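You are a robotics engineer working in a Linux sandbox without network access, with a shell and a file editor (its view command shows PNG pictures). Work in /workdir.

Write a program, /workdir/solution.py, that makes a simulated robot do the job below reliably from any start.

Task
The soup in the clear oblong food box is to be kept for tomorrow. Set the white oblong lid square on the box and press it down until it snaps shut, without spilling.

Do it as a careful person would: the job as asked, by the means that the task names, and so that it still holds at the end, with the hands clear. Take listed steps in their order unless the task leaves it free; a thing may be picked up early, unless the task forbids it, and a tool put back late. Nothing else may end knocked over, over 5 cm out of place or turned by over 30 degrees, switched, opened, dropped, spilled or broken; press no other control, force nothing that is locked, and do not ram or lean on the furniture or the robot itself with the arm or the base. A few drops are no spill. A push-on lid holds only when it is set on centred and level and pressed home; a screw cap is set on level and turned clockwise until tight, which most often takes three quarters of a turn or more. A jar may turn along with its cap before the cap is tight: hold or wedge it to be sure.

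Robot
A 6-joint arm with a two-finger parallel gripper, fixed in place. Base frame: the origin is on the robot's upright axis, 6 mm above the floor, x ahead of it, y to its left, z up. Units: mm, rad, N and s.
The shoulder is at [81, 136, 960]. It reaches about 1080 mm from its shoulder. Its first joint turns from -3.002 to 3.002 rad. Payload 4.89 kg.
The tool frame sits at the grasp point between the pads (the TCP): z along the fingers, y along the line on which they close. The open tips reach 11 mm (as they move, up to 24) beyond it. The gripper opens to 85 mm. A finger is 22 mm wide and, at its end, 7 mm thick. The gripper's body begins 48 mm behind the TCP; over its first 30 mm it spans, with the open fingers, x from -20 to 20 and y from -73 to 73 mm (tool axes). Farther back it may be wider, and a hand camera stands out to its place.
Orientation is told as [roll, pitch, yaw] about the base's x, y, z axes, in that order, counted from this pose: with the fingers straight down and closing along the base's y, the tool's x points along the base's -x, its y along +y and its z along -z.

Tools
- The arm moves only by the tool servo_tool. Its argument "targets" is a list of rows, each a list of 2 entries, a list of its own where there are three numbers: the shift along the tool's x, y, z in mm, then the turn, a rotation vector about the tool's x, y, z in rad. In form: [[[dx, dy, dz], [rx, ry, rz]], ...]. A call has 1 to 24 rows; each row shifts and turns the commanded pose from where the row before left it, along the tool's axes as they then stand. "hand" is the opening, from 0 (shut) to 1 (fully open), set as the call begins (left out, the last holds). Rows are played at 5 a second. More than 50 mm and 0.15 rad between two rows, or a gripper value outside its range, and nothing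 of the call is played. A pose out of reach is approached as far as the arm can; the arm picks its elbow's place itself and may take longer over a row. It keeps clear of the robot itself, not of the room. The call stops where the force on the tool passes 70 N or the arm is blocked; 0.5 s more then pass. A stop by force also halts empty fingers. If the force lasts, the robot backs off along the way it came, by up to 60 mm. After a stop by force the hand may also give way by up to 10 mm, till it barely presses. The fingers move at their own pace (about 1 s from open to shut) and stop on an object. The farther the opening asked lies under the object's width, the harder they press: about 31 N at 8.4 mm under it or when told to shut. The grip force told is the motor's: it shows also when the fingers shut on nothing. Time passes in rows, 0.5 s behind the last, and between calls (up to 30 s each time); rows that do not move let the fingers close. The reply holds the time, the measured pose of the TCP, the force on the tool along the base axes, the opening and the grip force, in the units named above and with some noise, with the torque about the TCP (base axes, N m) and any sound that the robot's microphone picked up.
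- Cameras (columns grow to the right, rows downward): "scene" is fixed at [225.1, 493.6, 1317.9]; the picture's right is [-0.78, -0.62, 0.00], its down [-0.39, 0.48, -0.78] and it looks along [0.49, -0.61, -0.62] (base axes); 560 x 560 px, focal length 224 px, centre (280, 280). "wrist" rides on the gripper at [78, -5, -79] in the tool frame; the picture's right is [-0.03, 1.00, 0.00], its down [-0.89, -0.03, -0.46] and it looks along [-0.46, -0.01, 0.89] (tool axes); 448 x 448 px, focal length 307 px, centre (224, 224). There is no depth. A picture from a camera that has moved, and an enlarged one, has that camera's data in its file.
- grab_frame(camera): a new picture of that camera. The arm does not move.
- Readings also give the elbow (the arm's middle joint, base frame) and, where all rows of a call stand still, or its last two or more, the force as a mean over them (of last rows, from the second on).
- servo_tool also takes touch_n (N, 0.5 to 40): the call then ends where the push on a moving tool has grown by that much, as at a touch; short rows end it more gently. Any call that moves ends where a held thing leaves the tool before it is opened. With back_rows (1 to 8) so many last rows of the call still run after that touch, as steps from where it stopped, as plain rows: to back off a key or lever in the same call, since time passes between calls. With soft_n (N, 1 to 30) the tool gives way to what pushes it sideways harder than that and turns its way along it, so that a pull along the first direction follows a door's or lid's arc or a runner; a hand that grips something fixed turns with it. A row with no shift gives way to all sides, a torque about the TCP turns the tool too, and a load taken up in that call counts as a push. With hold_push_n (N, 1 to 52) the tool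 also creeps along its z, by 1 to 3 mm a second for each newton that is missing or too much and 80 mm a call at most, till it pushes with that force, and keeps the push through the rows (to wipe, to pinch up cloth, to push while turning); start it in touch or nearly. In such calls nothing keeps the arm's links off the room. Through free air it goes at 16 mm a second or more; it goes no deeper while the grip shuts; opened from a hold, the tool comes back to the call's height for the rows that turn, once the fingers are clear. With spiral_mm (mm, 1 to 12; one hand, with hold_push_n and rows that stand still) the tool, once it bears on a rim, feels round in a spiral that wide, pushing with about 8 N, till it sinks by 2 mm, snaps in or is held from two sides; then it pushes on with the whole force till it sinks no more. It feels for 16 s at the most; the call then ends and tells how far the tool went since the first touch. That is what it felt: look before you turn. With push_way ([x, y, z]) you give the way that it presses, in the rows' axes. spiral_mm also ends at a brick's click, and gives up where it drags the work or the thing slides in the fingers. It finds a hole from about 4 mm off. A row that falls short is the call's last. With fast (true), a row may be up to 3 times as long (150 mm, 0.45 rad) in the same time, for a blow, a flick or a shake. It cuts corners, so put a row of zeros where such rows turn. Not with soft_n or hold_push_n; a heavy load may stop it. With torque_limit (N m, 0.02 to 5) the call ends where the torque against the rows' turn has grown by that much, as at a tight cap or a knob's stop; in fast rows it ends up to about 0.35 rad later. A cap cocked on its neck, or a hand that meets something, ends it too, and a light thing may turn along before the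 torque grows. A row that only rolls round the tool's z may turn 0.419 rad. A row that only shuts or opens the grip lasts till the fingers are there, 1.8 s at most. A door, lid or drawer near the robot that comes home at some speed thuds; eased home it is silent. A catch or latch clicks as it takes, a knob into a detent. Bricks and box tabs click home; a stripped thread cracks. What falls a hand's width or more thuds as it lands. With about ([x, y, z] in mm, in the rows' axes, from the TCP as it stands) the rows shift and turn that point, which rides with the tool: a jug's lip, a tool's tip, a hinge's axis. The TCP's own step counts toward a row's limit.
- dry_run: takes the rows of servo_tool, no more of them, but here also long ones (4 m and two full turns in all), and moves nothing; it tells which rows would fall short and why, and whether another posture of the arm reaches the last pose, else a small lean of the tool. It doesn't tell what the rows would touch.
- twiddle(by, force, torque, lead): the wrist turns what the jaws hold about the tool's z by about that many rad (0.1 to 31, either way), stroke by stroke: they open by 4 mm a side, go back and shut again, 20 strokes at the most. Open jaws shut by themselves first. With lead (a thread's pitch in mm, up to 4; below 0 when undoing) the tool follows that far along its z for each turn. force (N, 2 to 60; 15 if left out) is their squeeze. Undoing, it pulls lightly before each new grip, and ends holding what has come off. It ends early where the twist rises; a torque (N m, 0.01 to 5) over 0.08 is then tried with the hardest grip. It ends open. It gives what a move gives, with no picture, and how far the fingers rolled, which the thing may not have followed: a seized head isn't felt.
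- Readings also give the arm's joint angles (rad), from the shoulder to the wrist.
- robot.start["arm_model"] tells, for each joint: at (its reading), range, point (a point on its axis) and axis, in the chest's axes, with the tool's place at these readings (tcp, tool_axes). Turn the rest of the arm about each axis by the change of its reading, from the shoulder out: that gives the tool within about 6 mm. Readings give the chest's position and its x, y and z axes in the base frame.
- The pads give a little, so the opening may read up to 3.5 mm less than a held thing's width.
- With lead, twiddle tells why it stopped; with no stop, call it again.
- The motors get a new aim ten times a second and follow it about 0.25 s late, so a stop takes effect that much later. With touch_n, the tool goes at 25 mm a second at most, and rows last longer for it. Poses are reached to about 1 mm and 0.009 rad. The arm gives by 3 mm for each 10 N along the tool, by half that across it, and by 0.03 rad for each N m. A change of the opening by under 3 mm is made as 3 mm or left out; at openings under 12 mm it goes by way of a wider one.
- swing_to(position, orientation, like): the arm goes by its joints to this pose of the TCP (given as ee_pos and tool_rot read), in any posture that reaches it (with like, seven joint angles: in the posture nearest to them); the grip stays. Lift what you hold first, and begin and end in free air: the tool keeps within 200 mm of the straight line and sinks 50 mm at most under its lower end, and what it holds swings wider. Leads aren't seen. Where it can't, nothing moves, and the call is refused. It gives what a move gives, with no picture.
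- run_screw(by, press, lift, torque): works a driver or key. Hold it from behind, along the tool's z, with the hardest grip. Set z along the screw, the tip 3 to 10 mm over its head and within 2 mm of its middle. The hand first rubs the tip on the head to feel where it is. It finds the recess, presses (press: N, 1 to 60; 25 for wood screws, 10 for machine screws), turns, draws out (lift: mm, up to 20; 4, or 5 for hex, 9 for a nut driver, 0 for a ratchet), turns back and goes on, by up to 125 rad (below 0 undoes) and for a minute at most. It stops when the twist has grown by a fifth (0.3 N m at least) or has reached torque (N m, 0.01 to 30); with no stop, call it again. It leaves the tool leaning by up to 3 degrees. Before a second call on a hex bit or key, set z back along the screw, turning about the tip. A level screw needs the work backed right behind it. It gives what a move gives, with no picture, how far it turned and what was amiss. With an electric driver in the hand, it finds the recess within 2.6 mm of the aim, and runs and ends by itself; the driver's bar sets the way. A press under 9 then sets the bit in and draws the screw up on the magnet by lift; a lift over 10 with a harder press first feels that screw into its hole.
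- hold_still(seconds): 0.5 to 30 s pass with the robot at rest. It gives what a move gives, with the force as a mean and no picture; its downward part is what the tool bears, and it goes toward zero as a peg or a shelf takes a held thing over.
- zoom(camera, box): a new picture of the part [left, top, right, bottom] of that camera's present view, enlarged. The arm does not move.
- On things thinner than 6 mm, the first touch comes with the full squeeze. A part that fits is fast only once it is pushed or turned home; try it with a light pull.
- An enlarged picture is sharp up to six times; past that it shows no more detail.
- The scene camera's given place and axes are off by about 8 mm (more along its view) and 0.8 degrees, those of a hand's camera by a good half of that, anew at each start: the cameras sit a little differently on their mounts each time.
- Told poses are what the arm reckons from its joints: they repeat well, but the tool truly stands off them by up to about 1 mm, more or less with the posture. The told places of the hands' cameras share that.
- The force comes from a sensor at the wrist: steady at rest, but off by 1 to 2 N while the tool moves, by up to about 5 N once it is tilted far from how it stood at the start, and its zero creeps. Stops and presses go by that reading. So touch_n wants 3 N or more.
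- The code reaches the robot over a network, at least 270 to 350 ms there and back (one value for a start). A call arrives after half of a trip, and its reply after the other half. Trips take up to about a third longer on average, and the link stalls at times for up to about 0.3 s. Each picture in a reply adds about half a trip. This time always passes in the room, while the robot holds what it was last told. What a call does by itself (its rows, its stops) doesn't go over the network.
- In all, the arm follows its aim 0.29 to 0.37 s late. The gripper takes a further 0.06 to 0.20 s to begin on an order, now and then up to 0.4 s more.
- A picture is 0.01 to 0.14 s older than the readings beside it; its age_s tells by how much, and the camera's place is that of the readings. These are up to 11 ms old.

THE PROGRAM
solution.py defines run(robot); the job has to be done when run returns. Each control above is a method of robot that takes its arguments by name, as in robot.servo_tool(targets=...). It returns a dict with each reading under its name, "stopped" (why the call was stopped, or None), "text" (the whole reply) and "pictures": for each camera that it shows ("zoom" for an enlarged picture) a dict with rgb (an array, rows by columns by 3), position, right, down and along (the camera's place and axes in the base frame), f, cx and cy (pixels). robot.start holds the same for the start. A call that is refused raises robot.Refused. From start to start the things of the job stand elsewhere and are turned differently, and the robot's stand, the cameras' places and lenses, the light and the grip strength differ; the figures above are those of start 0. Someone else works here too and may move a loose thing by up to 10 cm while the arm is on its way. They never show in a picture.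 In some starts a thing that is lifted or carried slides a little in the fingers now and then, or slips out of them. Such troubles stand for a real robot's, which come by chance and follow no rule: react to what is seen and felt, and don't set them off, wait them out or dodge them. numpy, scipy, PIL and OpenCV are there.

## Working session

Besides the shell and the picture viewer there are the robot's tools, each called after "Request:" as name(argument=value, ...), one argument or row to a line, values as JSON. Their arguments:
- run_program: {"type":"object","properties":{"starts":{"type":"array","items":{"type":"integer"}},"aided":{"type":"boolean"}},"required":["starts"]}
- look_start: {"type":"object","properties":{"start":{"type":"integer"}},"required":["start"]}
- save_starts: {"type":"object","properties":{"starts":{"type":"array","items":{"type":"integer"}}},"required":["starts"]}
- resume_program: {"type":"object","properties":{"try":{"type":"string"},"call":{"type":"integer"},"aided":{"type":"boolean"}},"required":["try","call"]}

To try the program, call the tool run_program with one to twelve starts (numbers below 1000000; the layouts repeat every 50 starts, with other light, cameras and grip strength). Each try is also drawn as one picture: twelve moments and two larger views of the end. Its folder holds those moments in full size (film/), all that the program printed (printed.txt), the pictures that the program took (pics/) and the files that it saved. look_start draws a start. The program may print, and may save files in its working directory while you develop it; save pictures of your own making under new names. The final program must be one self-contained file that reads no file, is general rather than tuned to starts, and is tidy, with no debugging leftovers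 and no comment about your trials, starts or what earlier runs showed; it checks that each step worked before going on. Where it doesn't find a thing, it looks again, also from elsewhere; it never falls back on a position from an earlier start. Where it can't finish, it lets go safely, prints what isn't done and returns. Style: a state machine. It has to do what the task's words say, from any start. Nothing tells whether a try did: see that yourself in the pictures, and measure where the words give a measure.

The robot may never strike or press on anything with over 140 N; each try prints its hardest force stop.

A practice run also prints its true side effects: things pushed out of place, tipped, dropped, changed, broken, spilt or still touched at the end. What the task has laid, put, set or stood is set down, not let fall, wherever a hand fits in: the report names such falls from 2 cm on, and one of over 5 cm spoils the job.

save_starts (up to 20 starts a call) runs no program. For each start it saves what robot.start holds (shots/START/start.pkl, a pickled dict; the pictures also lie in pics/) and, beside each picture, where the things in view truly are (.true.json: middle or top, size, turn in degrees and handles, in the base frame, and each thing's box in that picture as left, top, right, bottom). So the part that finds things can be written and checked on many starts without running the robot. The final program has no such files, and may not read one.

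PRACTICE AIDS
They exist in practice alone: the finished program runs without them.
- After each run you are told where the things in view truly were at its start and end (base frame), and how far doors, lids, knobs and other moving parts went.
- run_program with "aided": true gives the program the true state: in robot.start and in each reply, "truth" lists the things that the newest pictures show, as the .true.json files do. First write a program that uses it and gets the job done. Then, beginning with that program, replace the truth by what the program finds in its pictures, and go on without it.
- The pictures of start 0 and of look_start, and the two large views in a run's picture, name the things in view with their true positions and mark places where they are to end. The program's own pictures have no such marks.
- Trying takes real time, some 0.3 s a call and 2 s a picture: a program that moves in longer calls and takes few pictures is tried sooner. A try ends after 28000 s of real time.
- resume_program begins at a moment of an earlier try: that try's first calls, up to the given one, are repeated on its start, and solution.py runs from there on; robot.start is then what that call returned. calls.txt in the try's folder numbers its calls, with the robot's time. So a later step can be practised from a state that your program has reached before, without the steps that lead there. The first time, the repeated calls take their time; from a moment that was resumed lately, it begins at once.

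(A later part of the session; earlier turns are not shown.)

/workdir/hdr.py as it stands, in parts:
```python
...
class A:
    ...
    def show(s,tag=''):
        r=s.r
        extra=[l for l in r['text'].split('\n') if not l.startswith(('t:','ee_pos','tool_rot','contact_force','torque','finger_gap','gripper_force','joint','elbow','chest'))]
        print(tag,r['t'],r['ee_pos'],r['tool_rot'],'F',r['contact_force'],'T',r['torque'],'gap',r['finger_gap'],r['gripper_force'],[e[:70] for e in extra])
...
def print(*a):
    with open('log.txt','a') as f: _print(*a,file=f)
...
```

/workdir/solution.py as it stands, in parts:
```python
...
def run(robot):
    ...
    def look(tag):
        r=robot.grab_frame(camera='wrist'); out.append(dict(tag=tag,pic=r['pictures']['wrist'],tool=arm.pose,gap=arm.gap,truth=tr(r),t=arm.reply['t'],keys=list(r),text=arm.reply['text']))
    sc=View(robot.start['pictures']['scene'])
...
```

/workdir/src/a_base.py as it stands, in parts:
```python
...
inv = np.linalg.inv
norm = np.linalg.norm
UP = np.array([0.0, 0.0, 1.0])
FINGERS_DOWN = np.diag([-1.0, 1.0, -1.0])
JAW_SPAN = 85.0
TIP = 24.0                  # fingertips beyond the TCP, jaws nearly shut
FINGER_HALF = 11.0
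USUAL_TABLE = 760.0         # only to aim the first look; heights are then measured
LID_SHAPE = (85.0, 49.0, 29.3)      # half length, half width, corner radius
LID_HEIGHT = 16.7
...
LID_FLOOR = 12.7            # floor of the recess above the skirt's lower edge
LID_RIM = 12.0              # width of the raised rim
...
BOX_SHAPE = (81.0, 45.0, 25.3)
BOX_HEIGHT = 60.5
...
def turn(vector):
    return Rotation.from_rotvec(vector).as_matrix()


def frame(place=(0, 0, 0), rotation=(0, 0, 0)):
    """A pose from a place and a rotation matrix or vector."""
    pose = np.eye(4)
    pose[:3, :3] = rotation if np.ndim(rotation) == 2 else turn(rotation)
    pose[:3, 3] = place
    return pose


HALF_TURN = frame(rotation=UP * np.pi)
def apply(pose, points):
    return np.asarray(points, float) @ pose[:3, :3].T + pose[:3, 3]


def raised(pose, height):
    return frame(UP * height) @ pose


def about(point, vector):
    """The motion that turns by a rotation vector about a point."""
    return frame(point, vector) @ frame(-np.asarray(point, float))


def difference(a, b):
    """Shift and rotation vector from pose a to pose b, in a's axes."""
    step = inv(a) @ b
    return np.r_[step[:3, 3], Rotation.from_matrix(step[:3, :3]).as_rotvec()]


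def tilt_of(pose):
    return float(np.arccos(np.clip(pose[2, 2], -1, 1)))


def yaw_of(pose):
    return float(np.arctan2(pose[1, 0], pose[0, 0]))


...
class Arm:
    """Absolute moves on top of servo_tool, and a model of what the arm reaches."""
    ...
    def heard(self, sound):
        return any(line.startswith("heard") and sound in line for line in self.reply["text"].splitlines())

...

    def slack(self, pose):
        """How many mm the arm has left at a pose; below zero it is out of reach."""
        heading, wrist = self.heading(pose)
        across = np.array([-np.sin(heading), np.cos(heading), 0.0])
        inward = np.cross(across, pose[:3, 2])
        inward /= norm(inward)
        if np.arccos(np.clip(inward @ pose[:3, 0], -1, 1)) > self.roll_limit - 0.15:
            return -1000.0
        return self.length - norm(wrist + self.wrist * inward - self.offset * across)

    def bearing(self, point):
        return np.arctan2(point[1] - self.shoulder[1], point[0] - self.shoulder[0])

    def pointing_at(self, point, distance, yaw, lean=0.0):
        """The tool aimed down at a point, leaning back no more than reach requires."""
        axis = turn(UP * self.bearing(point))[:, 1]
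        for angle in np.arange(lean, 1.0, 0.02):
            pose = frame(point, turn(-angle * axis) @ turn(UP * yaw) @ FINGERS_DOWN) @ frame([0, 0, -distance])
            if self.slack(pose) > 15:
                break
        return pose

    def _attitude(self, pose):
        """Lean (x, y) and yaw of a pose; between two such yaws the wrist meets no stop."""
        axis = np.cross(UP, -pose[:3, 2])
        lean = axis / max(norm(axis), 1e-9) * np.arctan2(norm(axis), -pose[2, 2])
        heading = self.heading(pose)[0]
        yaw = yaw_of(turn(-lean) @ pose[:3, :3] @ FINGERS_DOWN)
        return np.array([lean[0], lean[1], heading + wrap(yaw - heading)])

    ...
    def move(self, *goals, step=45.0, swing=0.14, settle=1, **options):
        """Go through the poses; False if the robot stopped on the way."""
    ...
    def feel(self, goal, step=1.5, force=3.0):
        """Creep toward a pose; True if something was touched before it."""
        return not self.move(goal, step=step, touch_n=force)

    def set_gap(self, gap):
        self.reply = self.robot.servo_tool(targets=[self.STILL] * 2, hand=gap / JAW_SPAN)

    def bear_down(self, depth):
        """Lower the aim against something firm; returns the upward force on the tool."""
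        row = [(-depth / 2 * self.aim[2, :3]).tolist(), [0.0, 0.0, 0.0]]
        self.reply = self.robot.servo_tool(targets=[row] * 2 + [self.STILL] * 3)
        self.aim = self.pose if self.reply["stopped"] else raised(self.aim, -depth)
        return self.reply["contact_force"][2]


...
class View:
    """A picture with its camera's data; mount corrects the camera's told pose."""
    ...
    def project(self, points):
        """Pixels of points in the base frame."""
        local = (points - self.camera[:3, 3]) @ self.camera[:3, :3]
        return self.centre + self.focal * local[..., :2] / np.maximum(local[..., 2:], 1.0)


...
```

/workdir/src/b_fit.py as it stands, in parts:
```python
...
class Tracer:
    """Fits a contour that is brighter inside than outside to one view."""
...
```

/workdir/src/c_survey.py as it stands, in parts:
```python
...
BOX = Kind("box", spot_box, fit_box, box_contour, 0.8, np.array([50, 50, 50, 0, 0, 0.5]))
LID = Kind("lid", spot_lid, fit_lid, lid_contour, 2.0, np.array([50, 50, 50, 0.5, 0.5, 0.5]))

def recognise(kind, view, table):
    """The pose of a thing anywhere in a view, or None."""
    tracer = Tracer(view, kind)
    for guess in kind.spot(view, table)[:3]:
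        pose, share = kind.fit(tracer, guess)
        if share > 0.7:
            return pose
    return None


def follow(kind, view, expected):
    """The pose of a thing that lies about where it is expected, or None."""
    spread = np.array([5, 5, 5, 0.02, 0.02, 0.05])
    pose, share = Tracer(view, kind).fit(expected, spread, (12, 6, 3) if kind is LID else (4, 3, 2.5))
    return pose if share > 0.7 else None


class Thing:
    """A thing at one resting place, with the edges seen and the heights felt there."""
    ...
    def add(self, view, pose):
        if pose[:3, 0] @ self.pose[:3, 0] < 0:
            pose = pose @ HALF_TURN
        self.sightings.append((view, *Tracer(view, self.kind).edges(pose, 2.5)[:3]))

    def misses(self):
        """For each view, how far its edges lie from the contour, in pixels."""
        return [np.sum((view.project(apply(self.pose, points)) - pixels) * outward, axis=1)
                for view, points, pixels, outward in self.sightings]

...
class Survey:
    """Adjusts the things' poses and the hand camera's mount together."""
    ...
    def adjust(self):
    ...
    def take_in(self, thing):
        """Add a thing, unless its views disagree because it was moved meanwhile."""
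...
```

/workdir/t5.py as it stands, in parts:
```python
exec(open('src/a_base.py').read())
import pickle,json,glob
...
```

```bash
cd /workdir && cat > src/d_plan.py <<'EOF'
# ---------------------------------------------------------------- planning

PINCH_GAP = 24.0
CARRY_HEIGHT = 22.0         # of the lid's skirt over the box's rim
SEATED_HEIGHT = -8.3
SKIRT_INSIDE = 45.5

# Steps that lead the lid on: the pinched side's shift toward the tab, outward and up, the lift of
# the other side (rad), the mm for each row, and whether a touch on the way means a miss.
LEAD_IN = [((4.0, 0.0, CARRY_HEIGHT), 0.0, 10.0, True),
           ((4.0, 0.0, 3.5), 0.0, 3.0, True),
           ((-2.5, 0.0, 3.5), 0.0, 2.0, False),
           ((-2.0, 4.0, 2.0), 0.12, 2.0, False),
           ((-2.0, 4.0, -3.0), 0.12, 2.0, True),
           ((-2.0, -2.5, -3.0), 0.12, 2.0, False),
           ((-2.0, -2.2, -3.0), 0.06, 2.0, False),
           ((-2.0, -2.0, -3.0), 0.0, 2.0, False)]

# Outer points of the nearly shut fingers, their links, the hand's body, its cameras and the wrist.
HAND_POINTS = np.array([(sx * x, sy * y, z)
                        for x, y, z in [(11, 19, 24), (12, 22, 5), (19, 36, -15), (21, 48, -30), (21, 60, -45),
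                                        (40, 60, -75), (100, 25, -60), (100, 25, -105), (55, 55, -200)]
                        for sx in (-1, 0, 1) for sy in (-1, 0, 1)], float)


def lead_in(seat, side):
    """The lid's poses on its way onto a seat, when it is pinched on that side."""
    hinge = [0, side * SKIRT_INSIDE, 0]
    return [seat @ frame([x, side * y, z]) @ about(hinge, [-side * lift, 0, 0]) for (x, y, z), lift, *_ in LEAD_IN]


def rim_grip(side, along, pitch, roll, facing):
    """The tool's pose in the lid's frame for a pinch on a long side of the raised rim."""
    depth = 0.4 + FINGER_HALF * abs(np.sin(pitch)) - LID_RIM / 2 * np.sin(roll)
    tip = [along, side * (LID_SHAPE[1] - LID_RIM / 2), LID_FLOOR + depth]
    rotation = turn([-side * roll, 0, 0]) @ turn([0, pitch, 0]) @ turn(UP * facing) @ FINGERS_DOWN
    return frame(tip, rotation) @ frame([0, 0, -TIP])


def grip_choices():
    """Pinches as (cost, side, grip), the upright ones in the middle of a side first."""
    shapes = itertools.product((0, 14, -14, 28, -28, 42, -42),
                               (0, 0.06, -0.06, 0.12, -0.12, 0.18, -0.18, 0.25, -0.25, 0.35, -0.35, 0.5, -0.5),
                               (0, 0.04, 0.08, 0.12, 0.16, 0.2, 0.25, 0.3))
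    for cost, shape in sorted((abs(a) / 42 + (p / 0.12) ** 2 + r / 0.05, (a, p, r)) for a, p, r in shapes):
        for side, facing in itertools.product((1, -1), (0, np.pi)):
            yield cost, side, rim_grip(side, *shape, facing)


def hand_is_clear(tool, box):
    """Whether the hand keeps off the box and the table."""
    points = apply(inv(box) @ tool, HAND_POINTS)
    over_box = (np.abs(points[:, :2]) < np.add(BOX_SHAPE[:2], 4)).all(axis=1)
    return bool(np.all(points[:, 2] > np.where(over_box, 1.0, 2.0 - BOX_HEIGHT)))


Plan = namedtuple("Plan", "side grip goal")


def plan_grip(arm, lid, box, goals, onto_box):
    """The easiest pinch with which the arm takes the lid and brings it to one of the goals."""
    best, best_cost = None, np.inf
    for cost, side, grip in grip_choices():
        if cost >= best_cost:
            break
        pick = lid @ grip
        if arm.slack(raised(pick, 35)) < 3 or not hand_is_clear(pick, box):
            continue
        for goal in goals:
            way = lead_in(goal, side) if onto_box else [goal]
            slack = min(arm.slack(pose @ grip) for pose in way + [lid])
            total = cost + 0.3 * arm.swing_between(pick, goal @ grip) + 0.02 * max(0.0, 25 - slack)
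            if slack > 3 and total < best_cost and hand_is_clear(goal @ grip, box):
                best, best_cost = Plan(side, grip, goal), total
    return best


EOF
cat > src/e_job.py <<'EOF'
# ---------------------------------------------------------------- the job

# Looks at a thing: the tool's yaw from the arm's bearing, and the thing's place in the tool's frame.
FIRST_LOOK = (0.0, (20, 0, 200))
LOOKS = {"box": [(-1.9, (25, 40, 125)), (0.0, (15, -45, 110)), (1.9, (25, 40, 125))],
         "lid": [(1.9, (35, 30, 135)), (0.0, (35, -30, 130)), (-1.9, (35, 30, 135))]}
LYING_TILT = 0.059          # the lid on a table stands on its tab
LYING_HEIGHT = 5.1
PRESS_LIMIT = 56.0
MOST_VISITS = 14


class Setback(Exception):
    """A move was stopped, or the lid is no longer in the fingers."""


class Stuck(Exception):
    """The job cannot be carried on."""


class Job:
    """A state machine: each state is a method that returns the next one, or None at the end."""

    def __init__(self, robot):
        self.robot = robot
        self.arm = Arm(robot)
        self.survey = Survey()
        self.table = USUAL_TABLE
        self.box = self.lid = None
        self.box_is_sure = self.lid_is_sure = False
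        self.box_in_scene = None
        self.scene_alarms = 0
        self.last_seen = {}
        self.lid_place = None
        self.plan = None

    def run(self):
        state, visits = self.measure_box, Counter()
        try:
            while state:
                visits[state] += 1
                if visits[state] > MOST_VISITS:
                    raise Stuck(f"the step '{state.__name__}' keeps failing")
                try:
                    state = state()
                except Setback:
                    state = self.recover
        except (Stuck, self.robot.Refused) as reason:
            self.give_up(reason)

    # ---- states

    def measure_box(self):
        thing = self.find(BOX)
        self.box_in_scene = recognise(BOX, self.zoom_on(thing.pose), self.table)
        if not self.look_round(thing):
            return self.measure_box
        self.box, self.box_is_sure = thing, True
        if self.lid_place is None:
            self.table = thing.pose[2, 3] - BOX_HEIGHT
        return self.grasp if self.lid_is_sure else self.measure_lid

    def measure_lid(self):
        thing = self.find(LID)
        if not self.look_round(thing):
            return self.measure_lid
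        self.lid = thing
        if self.lid_is_seated():
            return self.press
        if self.lid_is_lying():
            return self.feel_lid
        self.lid_is_sure = True
        return self.grasp

    def feel_lid(self):
        """Touch the lid's floor, which fixes all heights."""
        doubt = 30 if self.lid_place is None else 12
        self.lid.floor_points.append(self.touch(apply(self.lid.pose, UP * LID_FLOOR), doubt))
        self.go(raised(self.arm.aim, 35))
        self.survey.adjust()
        self.lid_place = self.lid_pose()
        self.table = self.lid_place[2, 3] - LYING_HEIGHT
        self.lid_is_sure = True
        return self.grasp

    def grasp(self):
        lid, onto_box = self.lid_pose(), self.lid_is_lying()
        if onto_box and not self.box_unmoved():
            return self.measure_box
        goal = self.seat() if onto_box else self.lid_place
        self.plan = plan_grip(self.arm, lid, self.seat(), [goal, about(goal[:3, 3], UP * np.pi) @ goal], onto_box)
        if self.plan is None:
            raise Stuck("no grip on the lid is within reach")
        pick = lid @ self.plan.grip
        self.lid_is_sure = False
        self.travel(frame(lid[:3, 2] * 30) @ pick, PINCH_GAP)
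        seen = follow(LID, self.look(), lid)
        if seen is None or norm(difference(lid, seen)[:2]) > 3:
            return self.measure_lid
        if self.arm.feel(frame(lid[:3, 2] * 6) @ pick, step=4.0):
            raise Setback
        self.go(pick, step=2.0, settle=2)
        self.arm.set_gap(0)
        self.carry(raised(lid, 15), step=8.0)
        self.check_grip()
        self.carry(self.lifted(lid), step=20.0)
        return self.bring_over if onto_box else self.put_back

    def bring_over(self):
        self.carry_across(self.plan.goal)
        self.check_grip()
        way = lead_in(self.plan.goal, self.plan.side)
        within_reach = self.arm.slack(way[-1] @ self.plan.grip) > 0
        return self.set_on if within_reach and self.box_unmoved() else self.put_back

    def set_on(self):
        """Lead the lid onto the box; let go only if it sinks over the rim."""
        self.box_is_sure = False
        for pose, (_, _, step, guarded) in zip(lead_in(self.plan.goal, self.plan.side), LEAD_IN):
            if not self.arm.move(pose @ self.plan.grip, step=step, swing=0.06, touch_n=3.0 if guarded else 10.0):
                break
        else:
            touched = self.arm.feel(raised(self.arm.aim, -10))
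            self.check_hold()
            if touched and self.held_lid()[2, 3] < self.plan.goal[2, 3] + SEATED_HEIGHT + 3:
                return self.let_go
        self.check_hold()
        return self.put_back

    def put_back(self):
        """Lay the lid where it lay, to begin afresh."""
        self.carry(self.lifted(self.held_lid()), step=10.0)
        places = [self.lid_place, about(self.lid_place[:3, 3], UP * np.pi) @ self.lid_place]
        place = max(places, key=lambda pose: min(self.arm.slack(pose @ self.plan.grip), 5.0)
                    + 100 * hand_is_clear(pose @ self.plan.grip, self.seat())
                    - self.arm.swing_between(self.arm.aim, pose @ self.plan.grip))
        self.carry_across(place)
        self.check_grip()
        self.carry(raised(place, 12), step=20.0)
        self.arm.feel(raised(self.arm.aim, -14), step=2.0)
        return self.let_go

    def let_go(self):
        self.last_seen["lid"] = self.held_lid()[:3, 3]
        self.arm.set_gap(PINCH_GAP)
        self.go(self.arm.within_reach(raised(self.arm.aim, 30)), step=10.0)
        self.plan = None
        return self.measure_lid

    def press(self):
        """Press the lid's middle harder and harder until it snaps."""
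        self.touch(apply(self.lid.pose, UP * LID_FLOOR), 10)
        start = self.arm.aim
        snapped = self.arm.heard("snap")
        for _ in range(16):
            force = self.arm.bear_down(2.0)
            if snapped or force > PRESS_LIMIT or self.arm.reply["stopped"]:
                break
            snapped = self.arm.heard("snap")
        snapped = snapped or self.arm.heard("snap")
        self.go(self.arm.within_reach(raised(start, 20)), step=10.0)
        return self.finish if snapped else self.measure_lid

    def finish(self):
        self.withdraw()
        print("The lid is on the box and has snapped shut.")

    def recover(self):
        """After a stop or a slip: free the hand, and trust no place any more."""
        self.box_is_sure = self.lid_is_sure = False
        if self.plan is None:
            self.go(self.arm.within_reach(raised(self.arm.aim, 30)), step=10.0)
            return self.measure_lid if self.box else self.measure_box
        return self.put_back if self.holding() else self.let_go

    def give_up(self, reason):
        print(f"Not done: the lid is not snapped shut on the box, because {reason}.")
        try:
            if self.holding():
                self.arm.feel(raised(self.arm.aim, self.table + TIP - self.arm.aim[2, 3]), step=3.0)
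                self.arm.set_gap(PINCH_GAP)
            self.withdraw()
        except (Setback, self.robot.Refused):
            print("The hand could not be drawn back all the way.")

    # ---- looking

    def look(self):
        picture = self.robot.grab_frame(camera="wrist")["pictures"]["wrist"]
        return View(picture, self.arm.pose, self.arm.gap, self.survey.mount)

    def look_at(self, point, yaw, offset):
        self.travel(self.arm.pointing_at(point, offset, self.arm.bearing(point) + yaw), JAW_SPAN)
        return self.look()

    def zoom_on(self, pose):
        scene = View(self.robot.start["pictures"]["scene"])
        left, top = np.clip(scene.project(pose[:3, 3] - UP * 15) - 45, 0, np.subtract(scene.rgb.shape[1::-1], 90))
        window = [int(left), int(top), int(left) + 90, int(top) + 90]
        return View(self.robot.zoom(camera="scene", box=window)["pictures"]["zoom"])

    def places_to_look(self, kind):
        """Where a thing was last, what looks like it from the scene camera, then the whole table."""
        height = self.table + (BOX_HEIGHT if kind is BOX else LID_HEIGHT)
        if kind.name in self.last_seen:
            yield np.r_[self.last_seen[kind.name][:2], height]
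        scene = View(self.robot.grab_frame(camera="scene")["pictures"]["scene"])
        for pose in kind.spot(scene, self.table)[:3]:
            yield np.r_[pose[:2, 3], height]
        for radius, bearing in itertools.product((860, 700), (0.0, 0.25, 0.5, 0.75, -0.25, -0.5, -0.75)):
            yield np.r_[self.arm.shoulder[:2] + radius * np.array([np.cos(bearing), np.sin(bearing)]), height]

    def find(self, kind):
        for point in self.places_to_look(kind):
            view = self.look_at(point, *FIRST_LOOK)
            pose = recognise(kind, view, self.table)
            if pose is not None:
                thing = Thing(kind, pose)
                thing.add(view, pose)
                self.last_seen[kind.name] = pose[:3, 3]
                return thing
        raise Stuck(f"the {kind.name} is nowhere to be seen")

    def look_round(self, thing):
        """Measure a thing from several sides; False if it did not stay put."""
        for yaw, offset in LOOKS[thing.kind.name]:
            view = self.look_at(thing.pose[:3, 3], yaw, offset)
            pose = recognise(thing.kind, view, self.table, thing.pose)
            if pose is not None:
                thing.add(view, pose)
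        return len(thing.sightings) >= 3 and self.survey.take_in(thing)

    def box_unmoved(self):
        """Whether the box is still where it was measured, as far as the scene camera can tell."""
        if self.box_is_sure and self.box_in_scene is not None and self.scene_alarms < 3:
            tracer = Tracer(self.zoom_on(self.box.pose), BOX)
            share = tracer.fit(self.box_in_scene, np.array([0.1, 0.1, 0, 0, 0, 0.001]), (3,))[1]
            if share < 0.25:
                self.scene_alarms += 1
                self.box_is_sure = False
        return self.box_is_sure

    def check_grip(self):
        """See how the lid sits in the fingers."""
        pinch = apply(self.plan.grip, [0, 0, TIP - 2])
        spread = np.array([8, 0.5, 1.0, 0.1, 0.1, 0.015])
        pose, share = Tracer(self.look(), LID).fit(self.held_lid(), spread, (30, 20, 10, 5, 3), pinch)
        if share > 0.6:
            self.plan = self.plan._replace(grip=inv(pose) @ self.arm.pose)

    # ---- what is known

    def seat(self):
        return raised(self.box.pose, self.table + BOX_HEIGHT - self.box.pose[2, 3])

    def lid_pose(self):
        """The lid's pose with x toward its higher end, under which the tab stands."""
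        return self.lid.pose if self.lid.pose[2, 0] > 0 else self.lid.pose @ HALF_TURN

    def lid_is_lying(self):
        lid = self.lid_pose()
        return norm(lid[2, :2] - [LYING_TILT, 0]) < 0.03 and lid[2, 3] < self.table + LYING_HEIGHT + 20

    def lid_is_seated(self):
        lid = self.lid.pose
        return tilt_of(lid) < 0.03 and abs(lid[2, 3] - self.seat()[2, 3] - SEATED_HEIGHT) < 3

    def held_lid(self):
        return self.arm.pose @ inv(self.plan.grip)

    def holding(self):
        return self.plan is not None and self.arm.reply["gripper_force"] > 8 and abs(self.arm.gap - LID_RIM) < 3

    def check_hold(self):
        if not self.holding():
            raise Setback

    # ---- moving

    def go(self, *poses, **options):
        if not self.arm.move(*poses, **options):
            raise Setback

    def travel(self, goal, gap):
        """Bring the empty hand to a pose, passing over the box."""
        safe = self.table + BOX_HEIGHT + TIP + 35
        way = [self.arm.within_reach(raised(pose, safe - pose[2, 3]))
               for pose in (self.arm.aim, goal) if pose[2, 3] < safe]
        self.go(*way, goal, hand=gap / JAW_SPAN, settle=2)

    def touch(self, point, doubt):
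        """Feel with shut fingers for a surface within doubt mm of a point; returns where it is."""
        tool = self.arm.pointing_at(point + UP * doubt, (0, 0, TIP), self.arm.bearing(point))
        self.travel(tool, 0)
        if not self.arm.feel(raised(tool, -2 * doubt)):
            raise Setback
        corners = apply(self.arm.pose, [(x, y, TIP) for x in (-FINGER_HALF, FINGER_HALF) for y in (-7, 7)])
        return corners[corners[:, 2].argmin()]

    def lifted(self, lid):
        """A pose of the lid raised until all of it is clear of the box's rim."""
        lowest = apply(lid, LID_OUTLINE[0])[:, 2].min()
        return raised(lid, max(0.0, self.table + BOX_HEIGHT + CARRY_HEIGHT - lowest))

    def carry(self, *lid_poses, **options):
        self.go(*[self.arm.within_reach(pose @ self.plan.grip, 1) for pose in lid_poses], **options)
        self.check_hold()

    def carry_across(self, goal):
        """Carry the lid level to over a goal, turning it about its middle."""
        start, end = self.arm.aim @ inv(self.plan.grip), self.lifted(frame(goal[:3, 3], UP * yaw_of(goal)))
        swing = self.arm.swing_to(end @ self.plan.grip)
        shift = start[:3, 3] - end[:3, 3]
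        count = int(max(norm(shift) / 30, abs(swing) / 0.12)) + 1
        self.carry(*[frame(shift * rest) @ end @ frame(rotation=UP * -swing * rest)
                     for rest in np.linspace(1, 0, count + 1)[1:]], settle=2)


def run(robot):
    Job(robot).run()
EOF
python3 - <<'EOF'
import os; os.chdir('/workdir')
s=open('src/a_base.py').read()
i=s.index("    def pointing_at"); j=s.index("    def _attitude")
s=s[:i]+'''    def within_reach(self, pose, margin=8, pivot=(0, 0, TIP)):
        """A pose leaned back, about a point in the tool's frame, as far as reach requires."""
        point = apply(pose, pivot)
        axis = turn(UP * self.bearing(point))[:, 1]
        for angle in np.arange(0, 1.0, 0.01):
            leaned = about(point, -angle * axis) @ pose
            if self.stretch(leaned) < self.length - margin:
                break
        return leaned

    def pointing_at(self, point, offset, yaw):
        """The tool, as upright as reach allows, with a point at that offset in its frame."""
        upright = frame(point, turn(UP * yaw) @ FINGERS_DOWN) @ frame(np.negative(offset))
        return self.within_reach(upright, 12, offset)

    def swing(self, a, b):
        """The yaw through which the wrist turns the tool from one pose to another."""
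        return self._attitude(b)[2] - self._attitude(a)[2]

'''+s[j:]
i=s.index("    def slack"); j=s.index("    def bearing")
s=s[:i]+'''    def _wrist_axes(self, pose):
        heading = self.heading(pose)[0]
        across = np.array([-np.sin(heading), np.cos(heading), 0.0])
        inward = np.cross(across, pose[:3, 2])
        return across, inward / norm(inward)

    def stretch(self, pose):
        """The distance that the upper arm and forearm span at a pose."""
        across, inward = self._wrist_axes(pose)
        return norm(self.heading(pose)[1] + self.wrist * inward - self.offset * across)

    def slack(self, pose):
        """How many mm the arm has left at a pose; below zero it is out of reach."""
        roll = np.arccos(np.clip(self._wrist_axes(pose)[1] @ pose[:3, 0], -1, 1))
        return self.length - self.stretch(pose) if roll < self.roll_limit - 0.15 else -1000.0

'''+s[j:]
open('src/a_base.py','w').write(s)
s=open('src/d_plan.py').read()
s=s.replace("arm.swing_between(pick, goal @ grip)","abs(arm.swing(pick, goal @ grip))")
open('src/d_plan.py','w').write(s)
s=open('src/e_job.py').read()
s=s.replace("self.arm.swing_between(self.arm.aim, pose @ self.plan.grip)","abs(self.arm.swing(self.arm.aim, pose @ self.plan.grip))").replace("self.arm.swing_to(end @ self.plan.grip)","self.arm.swing(self.arm.aim, end @ self.plan.grip)")
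open('src/e_job.py','w').write(s)
s=open('src/c_survey.py').read()
s=s.replace('''def recognise(kind, view, table):
    """The pose of a thing anywhere in a view, or None."""
    tracer = Tracer(view, kind)
    for guess in kind.spot(view, table)[:3]:
''','''def recognise(kind, view, table, expected=None):
    """The pose of a thing anywhere in a view, or None."""
    tracer = Tracer(view, kind)
    guesses = [] if expected is None else [expected]
    for height in (0, 45) if kind is LID else (0,):
        guesses += kind.spot(view, table + height)[:3]
    for guess in guesses:
''')
open('src/c_survey.py','w').write(s)
EOF
cat > src/z_dev.py <<'EOF'


# ---- development logging
import pickle, time, traceback
_LOG = []; _T = {}; _VIEWS = []
def log(*a):
    _LOG.append(' '.join(str(x) for x in a))
def _r(x, n=1): return '[' + ' '.join(f'{v:.{n}f}' for v in np.ravel(x)) + ']'
def _d(x): return _r(x[:3]) + _r(np.degrees(x[3:]))
class _Robot:
    def __init__(s, robot):
        s._r = robot; s.start = robot.start; s.Refused = robot.Refused; s.n = 0; s.t = 0
    def __getattr__(s, name):
        def call(**kw):
            r = getattr(s._r, name)(**kw); s.n += 1; s.t = r.get('t', s.t)
            for t in r.get('truth', []):
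                if t['name'] in ('lid', 'food box'): _T[t['name']] = t
            h = [l for l in r['text'].splitlines() if l.startswith('heard')]
            if name == 'servo_tool':
                log(f'    #{s.n}', len(kw['targets']), {k: round(v, 2) for k, v in kw.items() if k != 'targets'}, _r(r['ee_pos']), _r(r['tool_rot'], 3), 'F', _r(r['contact_force']), 'gap', r['finger_gap'], r['gripper_force'])
            if r['stopped'] or h: log(f'  #{s.n} STOP', str(r['stopped'])[:70], h, _r(r.get('contact_force', [])))
            if 'short' in r['text'] or 'reach' in r['text']: log('  TEXT', [l for l in r['text'].splitlines() if 'short' in l or 'reach' in l])
            return r
        return call
def _err(name, pose):
    t = _T.get(name)
    if not t: return _r(pose[:3, 3]) + f' yaw {np.degrees(yaw_of(pose)):.1f} slope {_r(pose[2,:2],3)}'
    c = apply(pose, [0, 0, 8.3 if name == 'lid' else -30.2])
    return f"{_r(t['centre'],0)} tilt {t['tilt']} err {_r(c - t['centre'])} {(np.degrees(yaw_of(pose)) - t['yaw'] + 90) % 180 - 90:.1f} slope {_r(pose[2,:2],3)}"
def _wrap(cls, name, after=None, before=None):
    f = getattr(cls, name)
    def g(self, *a, **k):
        b = before(self, *a) if before else None
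        r = f(self, *a, **k)
        if after: after(self, r, b, *a)
        return r
    g.__name__ = name
    setattr(cls, name, g)
for _n in 'measure_box measure_lid feel_lid grasp bring_over set_on put_back let_go press finish recover give_up turn_over pull_nearer inspect'.split():
    if hasattr(Job, _n): _wrap(Job, _n, before=lambda s, *a, n=_n: log(f'{n} #{s.robot.n} t={s.robot.t}', *a))
_wrap(Survey, 'take_in', after=lambda s, r, b, th: log('  take_in', r, th.kind.name, _err('lid' if th.kind is LID else 'food box', th.pose), 'rms', _r([np.median(np.abs(m)) * 1.48 for m in th.misses()], 2), 'M', _d(difference(np.eye(4), s.mount))))
_wrap(Job, 'feel_lid', after=lambda s, r, b: log('  felt lid', _err('lid', s.lid.pose), 'box', _err('food box', s.box.pose), 'dz', round(s.box.pose[2, 3] - s.seat()[2, 3], 1), 'M', _d(difference(np.eye(4), s.survey.mount))))
_wrap(Job, 'check_grip', before=lambda s: s.held_lid(), after=lambda s, r, b: log('  grip change', _d(difference(b, s.held_lid())), 'share', round(_S[0], 2), 'gap', s.arm.gap, s.arm.reply['gripper_force'], _err('lid', s.held_lid())))
_wrap(Job, 'set_on', after=lambda s, r, b: log('  set at', _d(difference(s.plan.goal, s.held_lid()))))
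_wrap(Job, 'touch', after=lambda s, r, b, p, *a: log('  touch', round(r[2] - p[2], 2), 'over table', round(r[2] - s.table, 1), 'lean', round(np.pi - tilt_of(s.arm.pose), 2)))
_S = [0]
_wrap(Tracer, 'fit', after=lambda s, r, b, *a: _S.__setitem__(0, r[1]))
_wrap(Job, 'box_unmoved', after=lambda s, r, b: log('  box_unmoved', r, s.box_in_scene is not None, round(_S[0], 2)))
_pg = plan_grip
def plan_grip(arm, lid, *a):
    t = time.time(); p = _pg(arm, lid, *a)
    log('  plan', p and (p.side, _r(apply(p.grip, [0, 0, TIP])), _r(p.grip[:2, 2], 2), int(arm.slack(lid @ p.grip)), int(arm.slack(p.goal @ p.grip)), round(float(arm.swing(lid @ p.grip, p.goal @ p.grip)), 2)), f'{time.time() - t:.1f}s')
    return p
_rc = recognise
def recognise(kind, *a):
    p = _rc(kind, *a)
    if p is None: log('  NOT recognised', kind.name)
    return p
def run(robot):
    job = Job(_Robot(robot))
    try:
        _DEV(job) if '_DEV' in globals() else job.run()
    except Exception:
        log(traceback.format_exc()); print('EXC')
    log('end', job.robot.n, job.robot.t)
    open('log.txt', 'w').write('\n'.join(_LOG) + '\n')
EOF
cat > build.sh <<'EOF'
#!/bin/bash
cd /workdir; cat src/[a-e]_*.py > solution.py; [ "$1" = final ] || cat src/z_dev.py $1 >> solution.py; python3 -c "import ast;ast.parse(open('solution.py').read())"; python3 -m pyflakes solution.py 2>/dev/null; wc -l solution.py
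EOF
chmod +x build.sh; ./build.sh; cat > lg.sh <<'EOF'
for d in "$@"; do echo "== $d"; grep -v '^    #' $d/log.txt | sed -E 's/the call ended at row [0-9]+//' | tr '\n' '~' | sed 's/~  / | /g' | tr '~' '\n' | cut -c1-420; done
EOF
```

```text
986 solution.py
```

Request:
run_program(
  starts=[10,2],
  aided=true,
)

```text
start 10: the program ran to its end; ended at 285 s after 127 calls; force stops 0; side effects: none; picture: runs/015_start10/film.png
truly, at the start (base frame, mm): food box middle [912.0, 125.0, 787.0], turned 40.0 degrees; lid middle [838.0, -162.0, 770.0], turned -37.0 degrees
truly, at the end (base frame, mm): food box middle [912.0, 125.0, 787.0], turned 40.0 degrees; candy corn middle [1045.0, 205.0, 780.0], turned -109.0 degrees; candy corn middle [1050.0, 188.0, 778.0], turned -88.0 degrees; candy corn middle [1047.0, 227.0, 782.0], turned -114.0 degrees; candy corn middle [1048.0, 167.0, 771.0], turned -97.0 degrees; chocolate pretzel rod middle [1098.0, 174.0, 816.0], turned -101.0 degrees; candy corn middle [1054.0, 150.0, 775.0], turned -106.0 degrees; chocolate bean middle [1063.0, 190.0, 779.0], turned -103.0 degrees; candy corn middle [1048.0, 231.0, 776.0], turned 91.0 degrees; candy corn middle [1060.0, 174.0, 773.0], turned -81.0 degrees; candy corn middle [1058.0, 203.0, 774.0], turned 122.0 degrees; candy corn middle [1056.0, 154.0, 768.0], turned 116.0 degrees; candy corn middle [1061.0, 223.0, 776.0], turned 82.0 degrees; candy corn middle [1057.0, 248.0, 780.0], turned -77.0 degrees; candy corn middle [1068.0, 217.0, 778.0], turned -112.0 degrees; candy corn middle [1078.0, 180.0, 776.0], turned 2.0 degrees
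Not done: the lid is not snapped shut on the box, because the step 'measure_box' keeps failing.
EXC

start 2: the program ran to its end; ended at 658 s after 281 calls; force stops 0; side effects: none; picture: runs/015_start2/film.png
truly, at the start (base frame, mm): food box middle [994.0, 293.0, 793.0], turned -83.0 degrees
truly, at the end (base frame, mm): food box middle [997.0, 296.0, 793.0], turned -83.0 degrees; lid middle [997.0, 296.0, 822.0], turned -83.0 degrees; candy corn middle [1149.0, 208.0, 783.0], turned 104.0 degrees; foil-wrapped chocolate middle [1163.0, 218.0, 780.0], turned -95.0 degrees; candy corn middle [1130.0, 161.0, 784.0], turned -117.0 degrees; candy corn middle [1144.0, 176.0, 784.0], turned -180.0 degrees; candy corn middle [1162.0, 195.0, 780.0], turned 45.0 degrees; chocolate pretzel middle [1196.0, 246.0, 800.0], turned 9.0 degrees; candy corn middle [1157.0, 171.0, 784.0], turned -116.0 degrees; candy corn middle [1142.0, 155.0, 778.0], turned -112.0 degrees; foil-wrapped chocolate middle [1185.0, 227.0, 779.0], turned 147.0 degrees; candy corn middle [1173.0, 191.0, 779.0], turned 70.0 degrees; foil-wrapped chocolate middle [1182.0, 207.0, 780.0], turned 14.0 degrees; candy corn middle [1150.0, 152.0, 784.0], turned 36.0 degrees; sandwich cookie middle [1209.0, 288.0, 792.0], turned -145.0 degrees; chocolate pretzel middle [1206.0, 251.0, 792.0], turned -86.0 degrees
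EXC
```

```bash
cd /workdir && bash lg.sh runs/015*
```

```text
== runs/015_start10
measure_box #0 t=0 | take_in False box [912 125 787] tilt 0 err [-3.7 0.7 -12.2] 0.3 slope [0.000 0.000] rms [1.03 7.88 2.24 7.00] M [0.0 0.0 0.0][0.0 0.0 0.0]
measure_box #10 t=19.7 | take_in False box [912 125 787] tilt 0 err [-1.8 1.0 -9.3] 0.1 slope [0.000 0.000] rms [3.55 2.72 4.15 2.52] M [0.0 0.0 0.0][0.0 0.0 0.0]
measure_box #19 t=40.1 | take_in False box [912 125 787] tilt 0 err [-4.3 1.0 -9.0] 0.1 slope [0.000 0.000] rms [2.98 8.02 6.66 2.57] M [0.0 0.0 0.0][0.0 0.0 0.0]
measure_box #28 t=60.4 | take_in False box [912 125 787] tilt 0 err [-1.6 0.1 -5.8] 0.1 slope [0.000 0.000] rms [1.49 2.18 2.88 1.61] M [0.0 0.0 0.0][0.0 0.0 0.0]
measure_box #37 t=80.6 | take_in False box [912 125 787] tilt 0 err [-1.5 1.1 -9.8] 0.1 slope [0.000 0.000] rms [3.09 1.50 4.06 2.04] M [0.0 0.0 0.0][0.0 0.0 0.0]
measure_box #46 t=100.9 | take_in False box [912 125 787] tilt 0 err [-1.1 0.9 -9.4] 0.1 slope [0.000 0.000] rms [3.00 1.40 3.90 1.90] M [0.0 0.0 0.0][0.0 0.0 0.0]
measure_box #55 t=121.2 | take_in False box [912 125 787] tilt 0 err [-0.9 -0.7 0.5] -0.0 slope [0.000 0.000] rms [0.33 3.01 0.36 0.35] M [0.0 0.0 0.0][0.0 0.0 0.0]
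measure_box #64 t=141.5 | take_in False box [912 125 787] tilt 0 err [-1.0 -0.7 1.4] -0.0 slope [0.000 0.000] rms [0.35 2.43 0.30 0.37] M [0.0 0.0 0.0][0.0 0.0 0.0]
measure_box #73 t=162.0 | take_in False box [912 125 787] tilt 0 err [-1.6 1.0 -10.0] 0.1 slope [0.000 0.000] rms [3.27 1.86 4.44 2.30] M [0.0 0.0 0.0][0.0 0.0 0.0]
measure_box #82 t=182.5 | take_in False box [912 125 787] tilt 0 err [-1.4 0.8 -10.0] 0.1 slope [0.000 0.000] rms [3.60 1.92 4.76 1.69] M [0.0 0.0 0.0][0.0 0.0 0.0]
measure_box #91 t=202.8 | take_in False box [912 125 787] tilt 0 err [-1.8 1.2 -8.9] 0.1 slope [0.000 0.000] rms [3.17 2.23 4.32 2.42] M [0.0 0.0 0.0][0.0 0.0 0.0]
measure_box #100 t=223.2 | take_in False box [912 125 787] tilt 0 err [-1.5 1.0 -9.6] 0.1 slope [0.000 0.000] rms [3.46 1.57 4.35 1.84] M [0.0 0.0 0.0][0.0 0.0 0.0]
measure_box #109 t=243.5 | take_in False box [912 125 787] tilt 0 err [-1.4 0.8 -10.2] 0.1 slope [0.000 0.000] rms [3.44 1.82 5.05 1.48] M [0.0 0.0 0.0][0.0 0.0 0.0]
measure_box #118 t=263.9 | take_in False box [912 125 787] tilt 0 err [-3.2 0.9 -8.9] 0.0 slope [0.000 0.000] rms [3.11 5.69 6.25 1.72] M [0.0 0.0 0.0][0.0 0.0 0.0]
give_up #127 t=284.3 the step 'measure_box' keeps failing
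Traceback (most recent call last): | File "solution.py", line 643, in run |   raise Stuck(f"the step '{state.__name__}' keeps failing")
<run_path>.Stuck: the step 'measure_box' keeps failing

During handling of the above exception, another exception occurred:

Traceback (most recent call last): | File "solution.py", line 982, in run |   _DEV(job) if '_DEV' in globals() else job.run() |                                         






^^ | File "solution.py", line 649, in run |   self.give_up(reason) |   











^^^^^^^^ | File "solution.py", line 954, in g |   r = f(self, *a, **k) | File "solution.py", line 782, in give_up |   self.withdraw() |   ^^^^^^^^^^^^^
AttributeError: 'Job' object has no attribute 'withdraw'

end 127 284.3
== runs/015_start2
measure_box #0 t=0 | take_in True box [994 293 793] tilt 0 err [0.8 1.1 -5.2] 0.1 slope [0.000 0.000] rms [0.26 0.38 0.44 0.60] M [1.3 3.0 -2.3][0.2 -0.0 0.0]
measure_lid #10 t=20.9 | take_in True lid [934 -146 776] tilt 3 err [-0.1 0.4 -2.8] -0.1 slope [-0.058 0.001] rms [0.20 0.18 0.21 0.21] M [0.9 3.8 -3.8][0.2 0.0 -0.0]
feel_lid #19 t=42.4 | #21 STOP stopped in row 21: the force on the tool changed by as much as was ask [] [0.0 0.6 0.9] | touch 2.15 over table 22.3 lean 0.0 | felt lid [934 -146 776] tilt 3 err [-0.1 0.4 -0.1] 0.0 slope [-0.057 0.000] box [994 293 793] tilt 0 err [-0.1 0.8 -1.0] 0.2 slope [0.000 0.000] dz -0.8 M [0.5 5.0 -6.1][0.2 0.1 -0.1]
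grasp #22 t=54.4 | box_unmoved True True 0.96 | plan (-1, '[0.0 -43.0 12.4]', '[0.00 0.12]', 107, 10, 0.47) 0.4s | #29 STOP stopped in row 3: the held thing left the tool; the commanded pose is  [] [0.1 0.4 -0.8]
recover #29 t=69.3
let_go #29 t=69.3
measure_lid #31 t=73.0 | take_in True lid [941 -149 776] tilt 3 err [0.1 0.8 -0.3] 0.1 slope [-0.060 -0.001] rms [0.25 0.17 0.22 0.20] M [0.6 5.0 -6.1][0.2 0.1 -0.2]
feel_lid #39 t=92.4 | #41 STOP stopped in row 11: the force on the tool changed by as much as was ask [] [0.1 0.2 0.6] | touch -0.08 over table 17.5 lean 0.0 | felt lid [941 -149 776] tilt 3 err [0.1 0.7 -0.7] 0.1 slope [-0.059 -0.001] box [994 293 793] tilt 0 err [-0.0 0.8 -1.2] 0.3 slope [0.000 0.000] dz -0.4 M [0.6 4.9 -5.9][0.2 0.1 -0.1]
grasp #42 t=102.1 | box_unmoved False True 1.0
measure_box #42 t=102.1 | NOT recognised box | take_in True box [994 293 793] tilt 0 err [0.1 0.8 -1.3] 0.3 slope [0.000 0.000] rms [0.20 0.60 0.61 0.83] M [0.5 4.8 -5.9][0.2 0.1 -0.1]
grasp #51 t=122.2 | box_unmoved True False 0.81 | plan (-1, '[0.0 -43.0 12.4]', '[0.00 0.12]', 101, 10, 0.45) 0.3s | grip change [0.7 -0.3 0.9][1.5 0.3 0.0] share 1.0 gap 12.2 55.8 [941 -149 791] tilt 4 err [-0.4 0.3 0.0] 0.4 slope [0.056 0.027]
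bring_over #60 t=144.1 | grip change [0.2 -0.3 0.1][0.5 -0.2 -0.0] share 0.82 gap 12.2 55.3 [995 293 853] tilt 0 err [-0.3 0.3 0.2] 0.1 slope [-0.001 0.017]
put_back #62 t=148.6 | grip change [0.2 0.8 2.8][3.5 -0.9 -0.8] share 1.0 gap 12.2 56.0 [942 -149 856] tilt 3 err [-0.9 -0.5 -0.1] -0.8 slope [0.016 0.068] | #67 STOP stopped in row 8: the force on the tool changed by as much as was aske [] [0.0 0.0 -0.3]
let_go #67 t=160.3
measure_lid #69 t=163.9 | take_in True lid [943 -149 776] tilt 3 err [0.1 0.5 -0.5] -0.3 slope [-0.059 0.001] rms [0.22 0.13 0.26 0.22] M [0.5 4.8 -5.9][0.2 0.1 -0.2]
feel_lid #77 t=183.3 | #79 STOP stopped in row 11: the force on the tool changed by as much as was ask [] [0.4 0.5 0.9] | touch -0.13 over table 17.8 lean 0.0 | felt lid [943 -149 776] tilt 3 err [0.0 0.5 -0.9] -0.3 slope [-0.057 -0.008] box [994 293 793] tilt 0 err [0.2 0.8 -1.5] 0.3 slope [0.000 0.000] dz -0.5 M [0.6 4.7 -5.8][0.2 0.1 -0.2]
grasp #80 t=193.3 | box_unmoved True False 1.0 | plan (-1, '[0.0 -43.0 12.4]', '[0.00 0.12]', 101, 10, 0.44) 0.4s | grip change [1.1 -0.4 0.7][1.0 -0.1 -0.0] share 1.0 gap 12.2 55.6 [943 -149 791] tilt 4 err [-0.3 -0.4 -0.5] -0.1 slope [0.057 0.031]
bring_over #88 t=210.0 | #89 STOP stopped in row 8: the held thing left the tool; the commanded pose is  [] [-0.2 0.4 -0.8]
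recover #89 t=212.5
let_go #89 t=212.5
measure_lid #91 t=216.2 | take_in True lid [977 11 776] tilt 3 err [-0.3 0.1 -0.7] 0.0 slope [-0.056 -0.002] rms [0.21 0.27 0.18 0.32] M [0.4 4.8 -5.7][0.2 0.1 -0.2]
feel_lid #99 t=235.1 | #101 STOP stopped in row 11: the force on the tool changed by as much as was ask [] [0.1 0.9 1.2] | touch 0.33 over table 18.4 lean 0.03 | felt lid [977 11 776] tilt 3 err [-0.2 0.1 -0.2] 0.0 slope [-0.056 0.011] box [994 293 793] tilt 0 err [0.2 0.8 -1.4] 0.3 slope [0.000 0.000] dz -1.0 M [0.4 4.8 -5.8][0.2 0.1 -0.2]
grasp #102 t=245.1 | box_unmoved False False 1.0
measure_box #102 t=245.1 | take_in True box [994 293 793] tilt 0 err [0.1 0.9 -1.3] 0.4 slope [0.000 0.000] rms [0.23 0.46 0.61 0.92] M [0.4 4.8 -5.9][0.2 0.1 -0.2]
grasp #111 t=264.6 | box_unmoved True True 0.96 | plan (-1, '[0.0 -43.0 12.4]', '[0.00 0.12]', 75, 10, 0.23) 0.4s | grip change [-0.1 -0.4 0.6][0.8 0.1 0.1] share 1.0 gap 12.2 55.5 [977 11 790] tilt 3 err [-0.5 0.4 0.9] 0.3 slope [0.055 0.001] | #121 STOP stopped in row 5: the held thing left the tool; the commanded pose is  [] [0.4 0.2 -0.6]
recover #121 t=286.3
let_go #121 t=286.3
measure_lid #123 t=290.0 | take_in True lid [968 -3 776] tilt 3 err [-0.0 -0.0 -0.5] -0.6 slope [-0.059 -0.008] rms [0.20 0.11 0.29 0.19] M [0.3 4.8 -6.0][0.2 0.2 -0.2]
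feel_lid #131 t=309.1 | #133 STOP stopped in row 11: the force on the tool changed by as much as was ask [] [0.2 0.5 1.2] | touch 0.07 over table 17.6 lean 0.0 | felt lid [968 -3 776] tilt 3 err [-0.0 -0.1 -0.1] -0.5 slope [-0.057 -0.007] box [994 293 793] tilt 0 err [-0.0 0.9 -1.1] 0.4 slope [0.000 0.000] dz -0.9 M [0.2 4.9 -6.1][0.2 0.2 -0.2]
grasp #134 t=319.0 | box_unmoved False True 1.0
measure_box #134 t=319.0 | take_in True box [994 293 793] tilt 0 err [0.1 0.9 -1.1] 0.4 slope [0.000 0.000] rms [0.27 0.49 0.51 0.71] M [0.3 4.8 -6.1][0.2 0.2 -0.2]
grasp #143 t=338.7 | box_unmoved True True 0.96 | plan (-1, '[0.0 -43.0 12.4]', '[0.00 0.12]', 89, 10, 0.26) 0.4s | grip change [0.4 -0.7 0.7][0.8 0.0 0.2] share 1.0 gap 12.5 55.8 [968 -3 791] tilt 3 err [0.2 -0.1 -0.0] -0.2 slope [0.055 0.020] | #153 STOP stopped in row 5: the held thing left the tool; the commanded pose is  [] [0.2 0.8 -0.5]
recover #153 t=361.0
let_go #153 t=361.0
measure_lid #155 t=364.6 | take_in True lid [938 -21 776] tilt 3 err [0.5 0.9 -0.2] -0.5 slope [-0.061 0.004] rms [0.19 0.23 0.28 0.15] M [0.4 4.9 -6.1][0.2 0.1 -0.2]
feel_lid #163 t=383.6 | #165 STOP stopped in row 13: the force on the tool changed by as much as was ask [] [0.5 0.4 0.3] | touch -0.18 over table 17.5 lean 0.0 | felt lid [938 -21 776] tilt 3 err [0.6 0.9 -0.6] -0.6 slope [-0.060 0.005] box [994 293 793] tilt 0 err [0.1 0.8 -1.2] 0.3 slope [0.000 0.000] dz -0.6 M [0.5 4.9 -6.0][0.2 0.1 -0.2]
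grasp #166 t=393.8 | box_unmoved False True 1.0
measure_box #166 t=393.8 | take_in True box [994 293 793] tilt 0 err [0.2 0.8 -1.3] 0.3 slope [0.000 0.000] rms [0.26 0.48 0.53 0.76] M [0.5 4.9 -5.9][0.3 0.1 -0.2]
grasp #175 t=413.4 | box_unmoved True True 0.81 | plan (-1, '[0.0 -43.0 12.4]', '[0.00 0.12]', 114, 10, 0.31) 0.4s | #183 STOP stopped in row 3: the held thing left the tool; the commanded pose is  [] [0.5 0.4 -0.4]
recover #183 t=433.2
let_go #183 t=433.2
measure_lid #185 t=436.9 | take_in True lid [938 -21 776] tilt 3 err [0.2 0.1 -0.4] -0.5 slope [-0.061 -0.007] rms [0.12 0.31 0.36 0.19] M [0.5 5.0 -5.9][0.3 0.1 -0.1]
feel_lid #193 t=455.8 | #195 STOP stopped in row 11: the force on the tool changed by as much as was ask [] [0.3 0.4 0.9] | touch 0.11 over table 18.0 lean 0.0 | felt lid [938 -21 776] tilt 3 err [0.1 0.1 -0.7] -0.5 slope [-0.060 -0.011] box [994 293 793] tilt 0 err [0.2 0.8 -1.4] 0.3 slope [0.000 0.000] dz -0.6 M [0.5 5.0 -5.8][0.3 0.1 -0.1]
grasp #196 t=465.7 | box_unmoved False True 1.0
measure_box #196 t=465.7 | NOT recognised box | take_in True box [994 293 793] tilt 0 err [0.2 0.9 -1.5] 0.4 slope [0.000 0.000] rms [0.25 0.47 0.51 0.77] M [0.5 4.9 -5.8][0.3 0.1 -0.2]
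grasp #205 t=485.5 | box_unmoved True False 0.83 | plan (-1, '[0.0 -43.0 12.4]', '[0.00 0.12]', 119, 10, 0.31) 0.4s | grip change [0.1 -0.4 1.1][1.2 0.1 0.2] share 1.0 gap 12.2 55.4 [938 -21 791] tilt 4 err [-0.4 0.1 -0.3] -0.2 slope [0.059 0.032] | #214 STOP stopped in row 4: the held thing left the tool; the commanded pose is  [] [0.2 0.5 -0.6]
recover #214 t=506.8
let_go #214 t=506.8
measure_lid #216 t=510.6 | take_in True lid [932 -25 776] tilt 3 err [0.2 0.2 -0.6] -0.4 slope [-0.061 -0.002] rms [0.20 0.25 0.35 0.18] M [0.5 4.8 -5.9][0.2 0.1 -0.2]
feel_lid #224 t=529.3 | #226 STOP stopped in row 11: the force on the tool changed by as much as was ask [] [0.6 0.7 0.7] | touch 0.23 over table 18.1 lean 0.0 | felt lid [932 -25 776] tilt 3 err [0.2 0.2 -0.2] -0.4 slope [-0.059 0.003] box [994 293 793] tilt 0 err [0.2 0.9 -1.3] 0.4 slope [0.000 0.000] dz -1.1 M [0.5 4.9 -6.0][0.2 0.1 -0.2]
grasp #227 t=539.3 | box_unmoved False False 1.0
measure_box #227 t=539.3 | take_in True box [994 293 793] tilt 0 err [0.2 0.8 -1.1] 0.4 slope [0.000 0.000] rms [0.19 0.52 0.52 0.78] M [0.4 4.9 -6.1][0.2 0.1 -0.2]
grasp #236 t=559.2 | box_unmoved True True 0.96 | plan (-1, '[0.0 -43.0 12.4]', '[0.00 0.12]', 121, 10, 0.32) 0.4s | grip change [-0.6 -0.8 0.5][0.5 0.2 0.1] share 1.0 gap 12.2 55.9 [932 -25 790] tilt 3 err [-0.4 -0.2 0.4] -0.3 slope [0.058 0.005]
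bring_over #246 t=581.7 | grip change [0.2 0.4 0.5][0.5 -0.1 -0.1] share 0.82 gap 12.2 55.3 [995 293 853] tilt 0 err [0.3 0.2 0.6] 0.1 slope [-0.001 0.005] | box_unmoved True True 0.51
set_on #249 t=585.3 | #258 STOP stopped in row 7: the force on the tool changed by as much as was aske [] [2.4 1.3 0.8] | set at [-2.0 2.6 -8.0][0.1 -0.0 0.1]
let_go #258 t=604.3
measure_lid #260 t=608.0 | take_in True lid [996 296 823] tilt 0 err [0.3 0.6 -0.1] 0.4 slope [0.004 -0.007] rms [0.24 0.30 0.30 0.29] M [0.4 5.0 -6.1][0.3 0.1 -0.1]
press #268 t=627.7 | #270 STOP stopped in row 8: the force on the tool changed by as much as was aske [] [1.3 0.9 1.3] | touch -0.23 over table 64.7 lean 0.3 | #279 STOP None ['heard: snap'] [-2.7 0.3 24.9]
finish #281 t=658.2
Traceback (most recent call last): | File "solution.py", line 982, in run |   _DEV(job) if '_DEV' in globals() else job.run() |                                         






^^ | File "solution.py", line 645, in run |   state = state() | File "solution.py", line 954, in g |   r = f(self, *a, **k) | File "solution.py", line 765, in finish |   self.withdraw() |   ^^^^^^^^^^^^^
AttributeError: 'Job' object has no attribute 'withdraw'

end 281 658.2
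```

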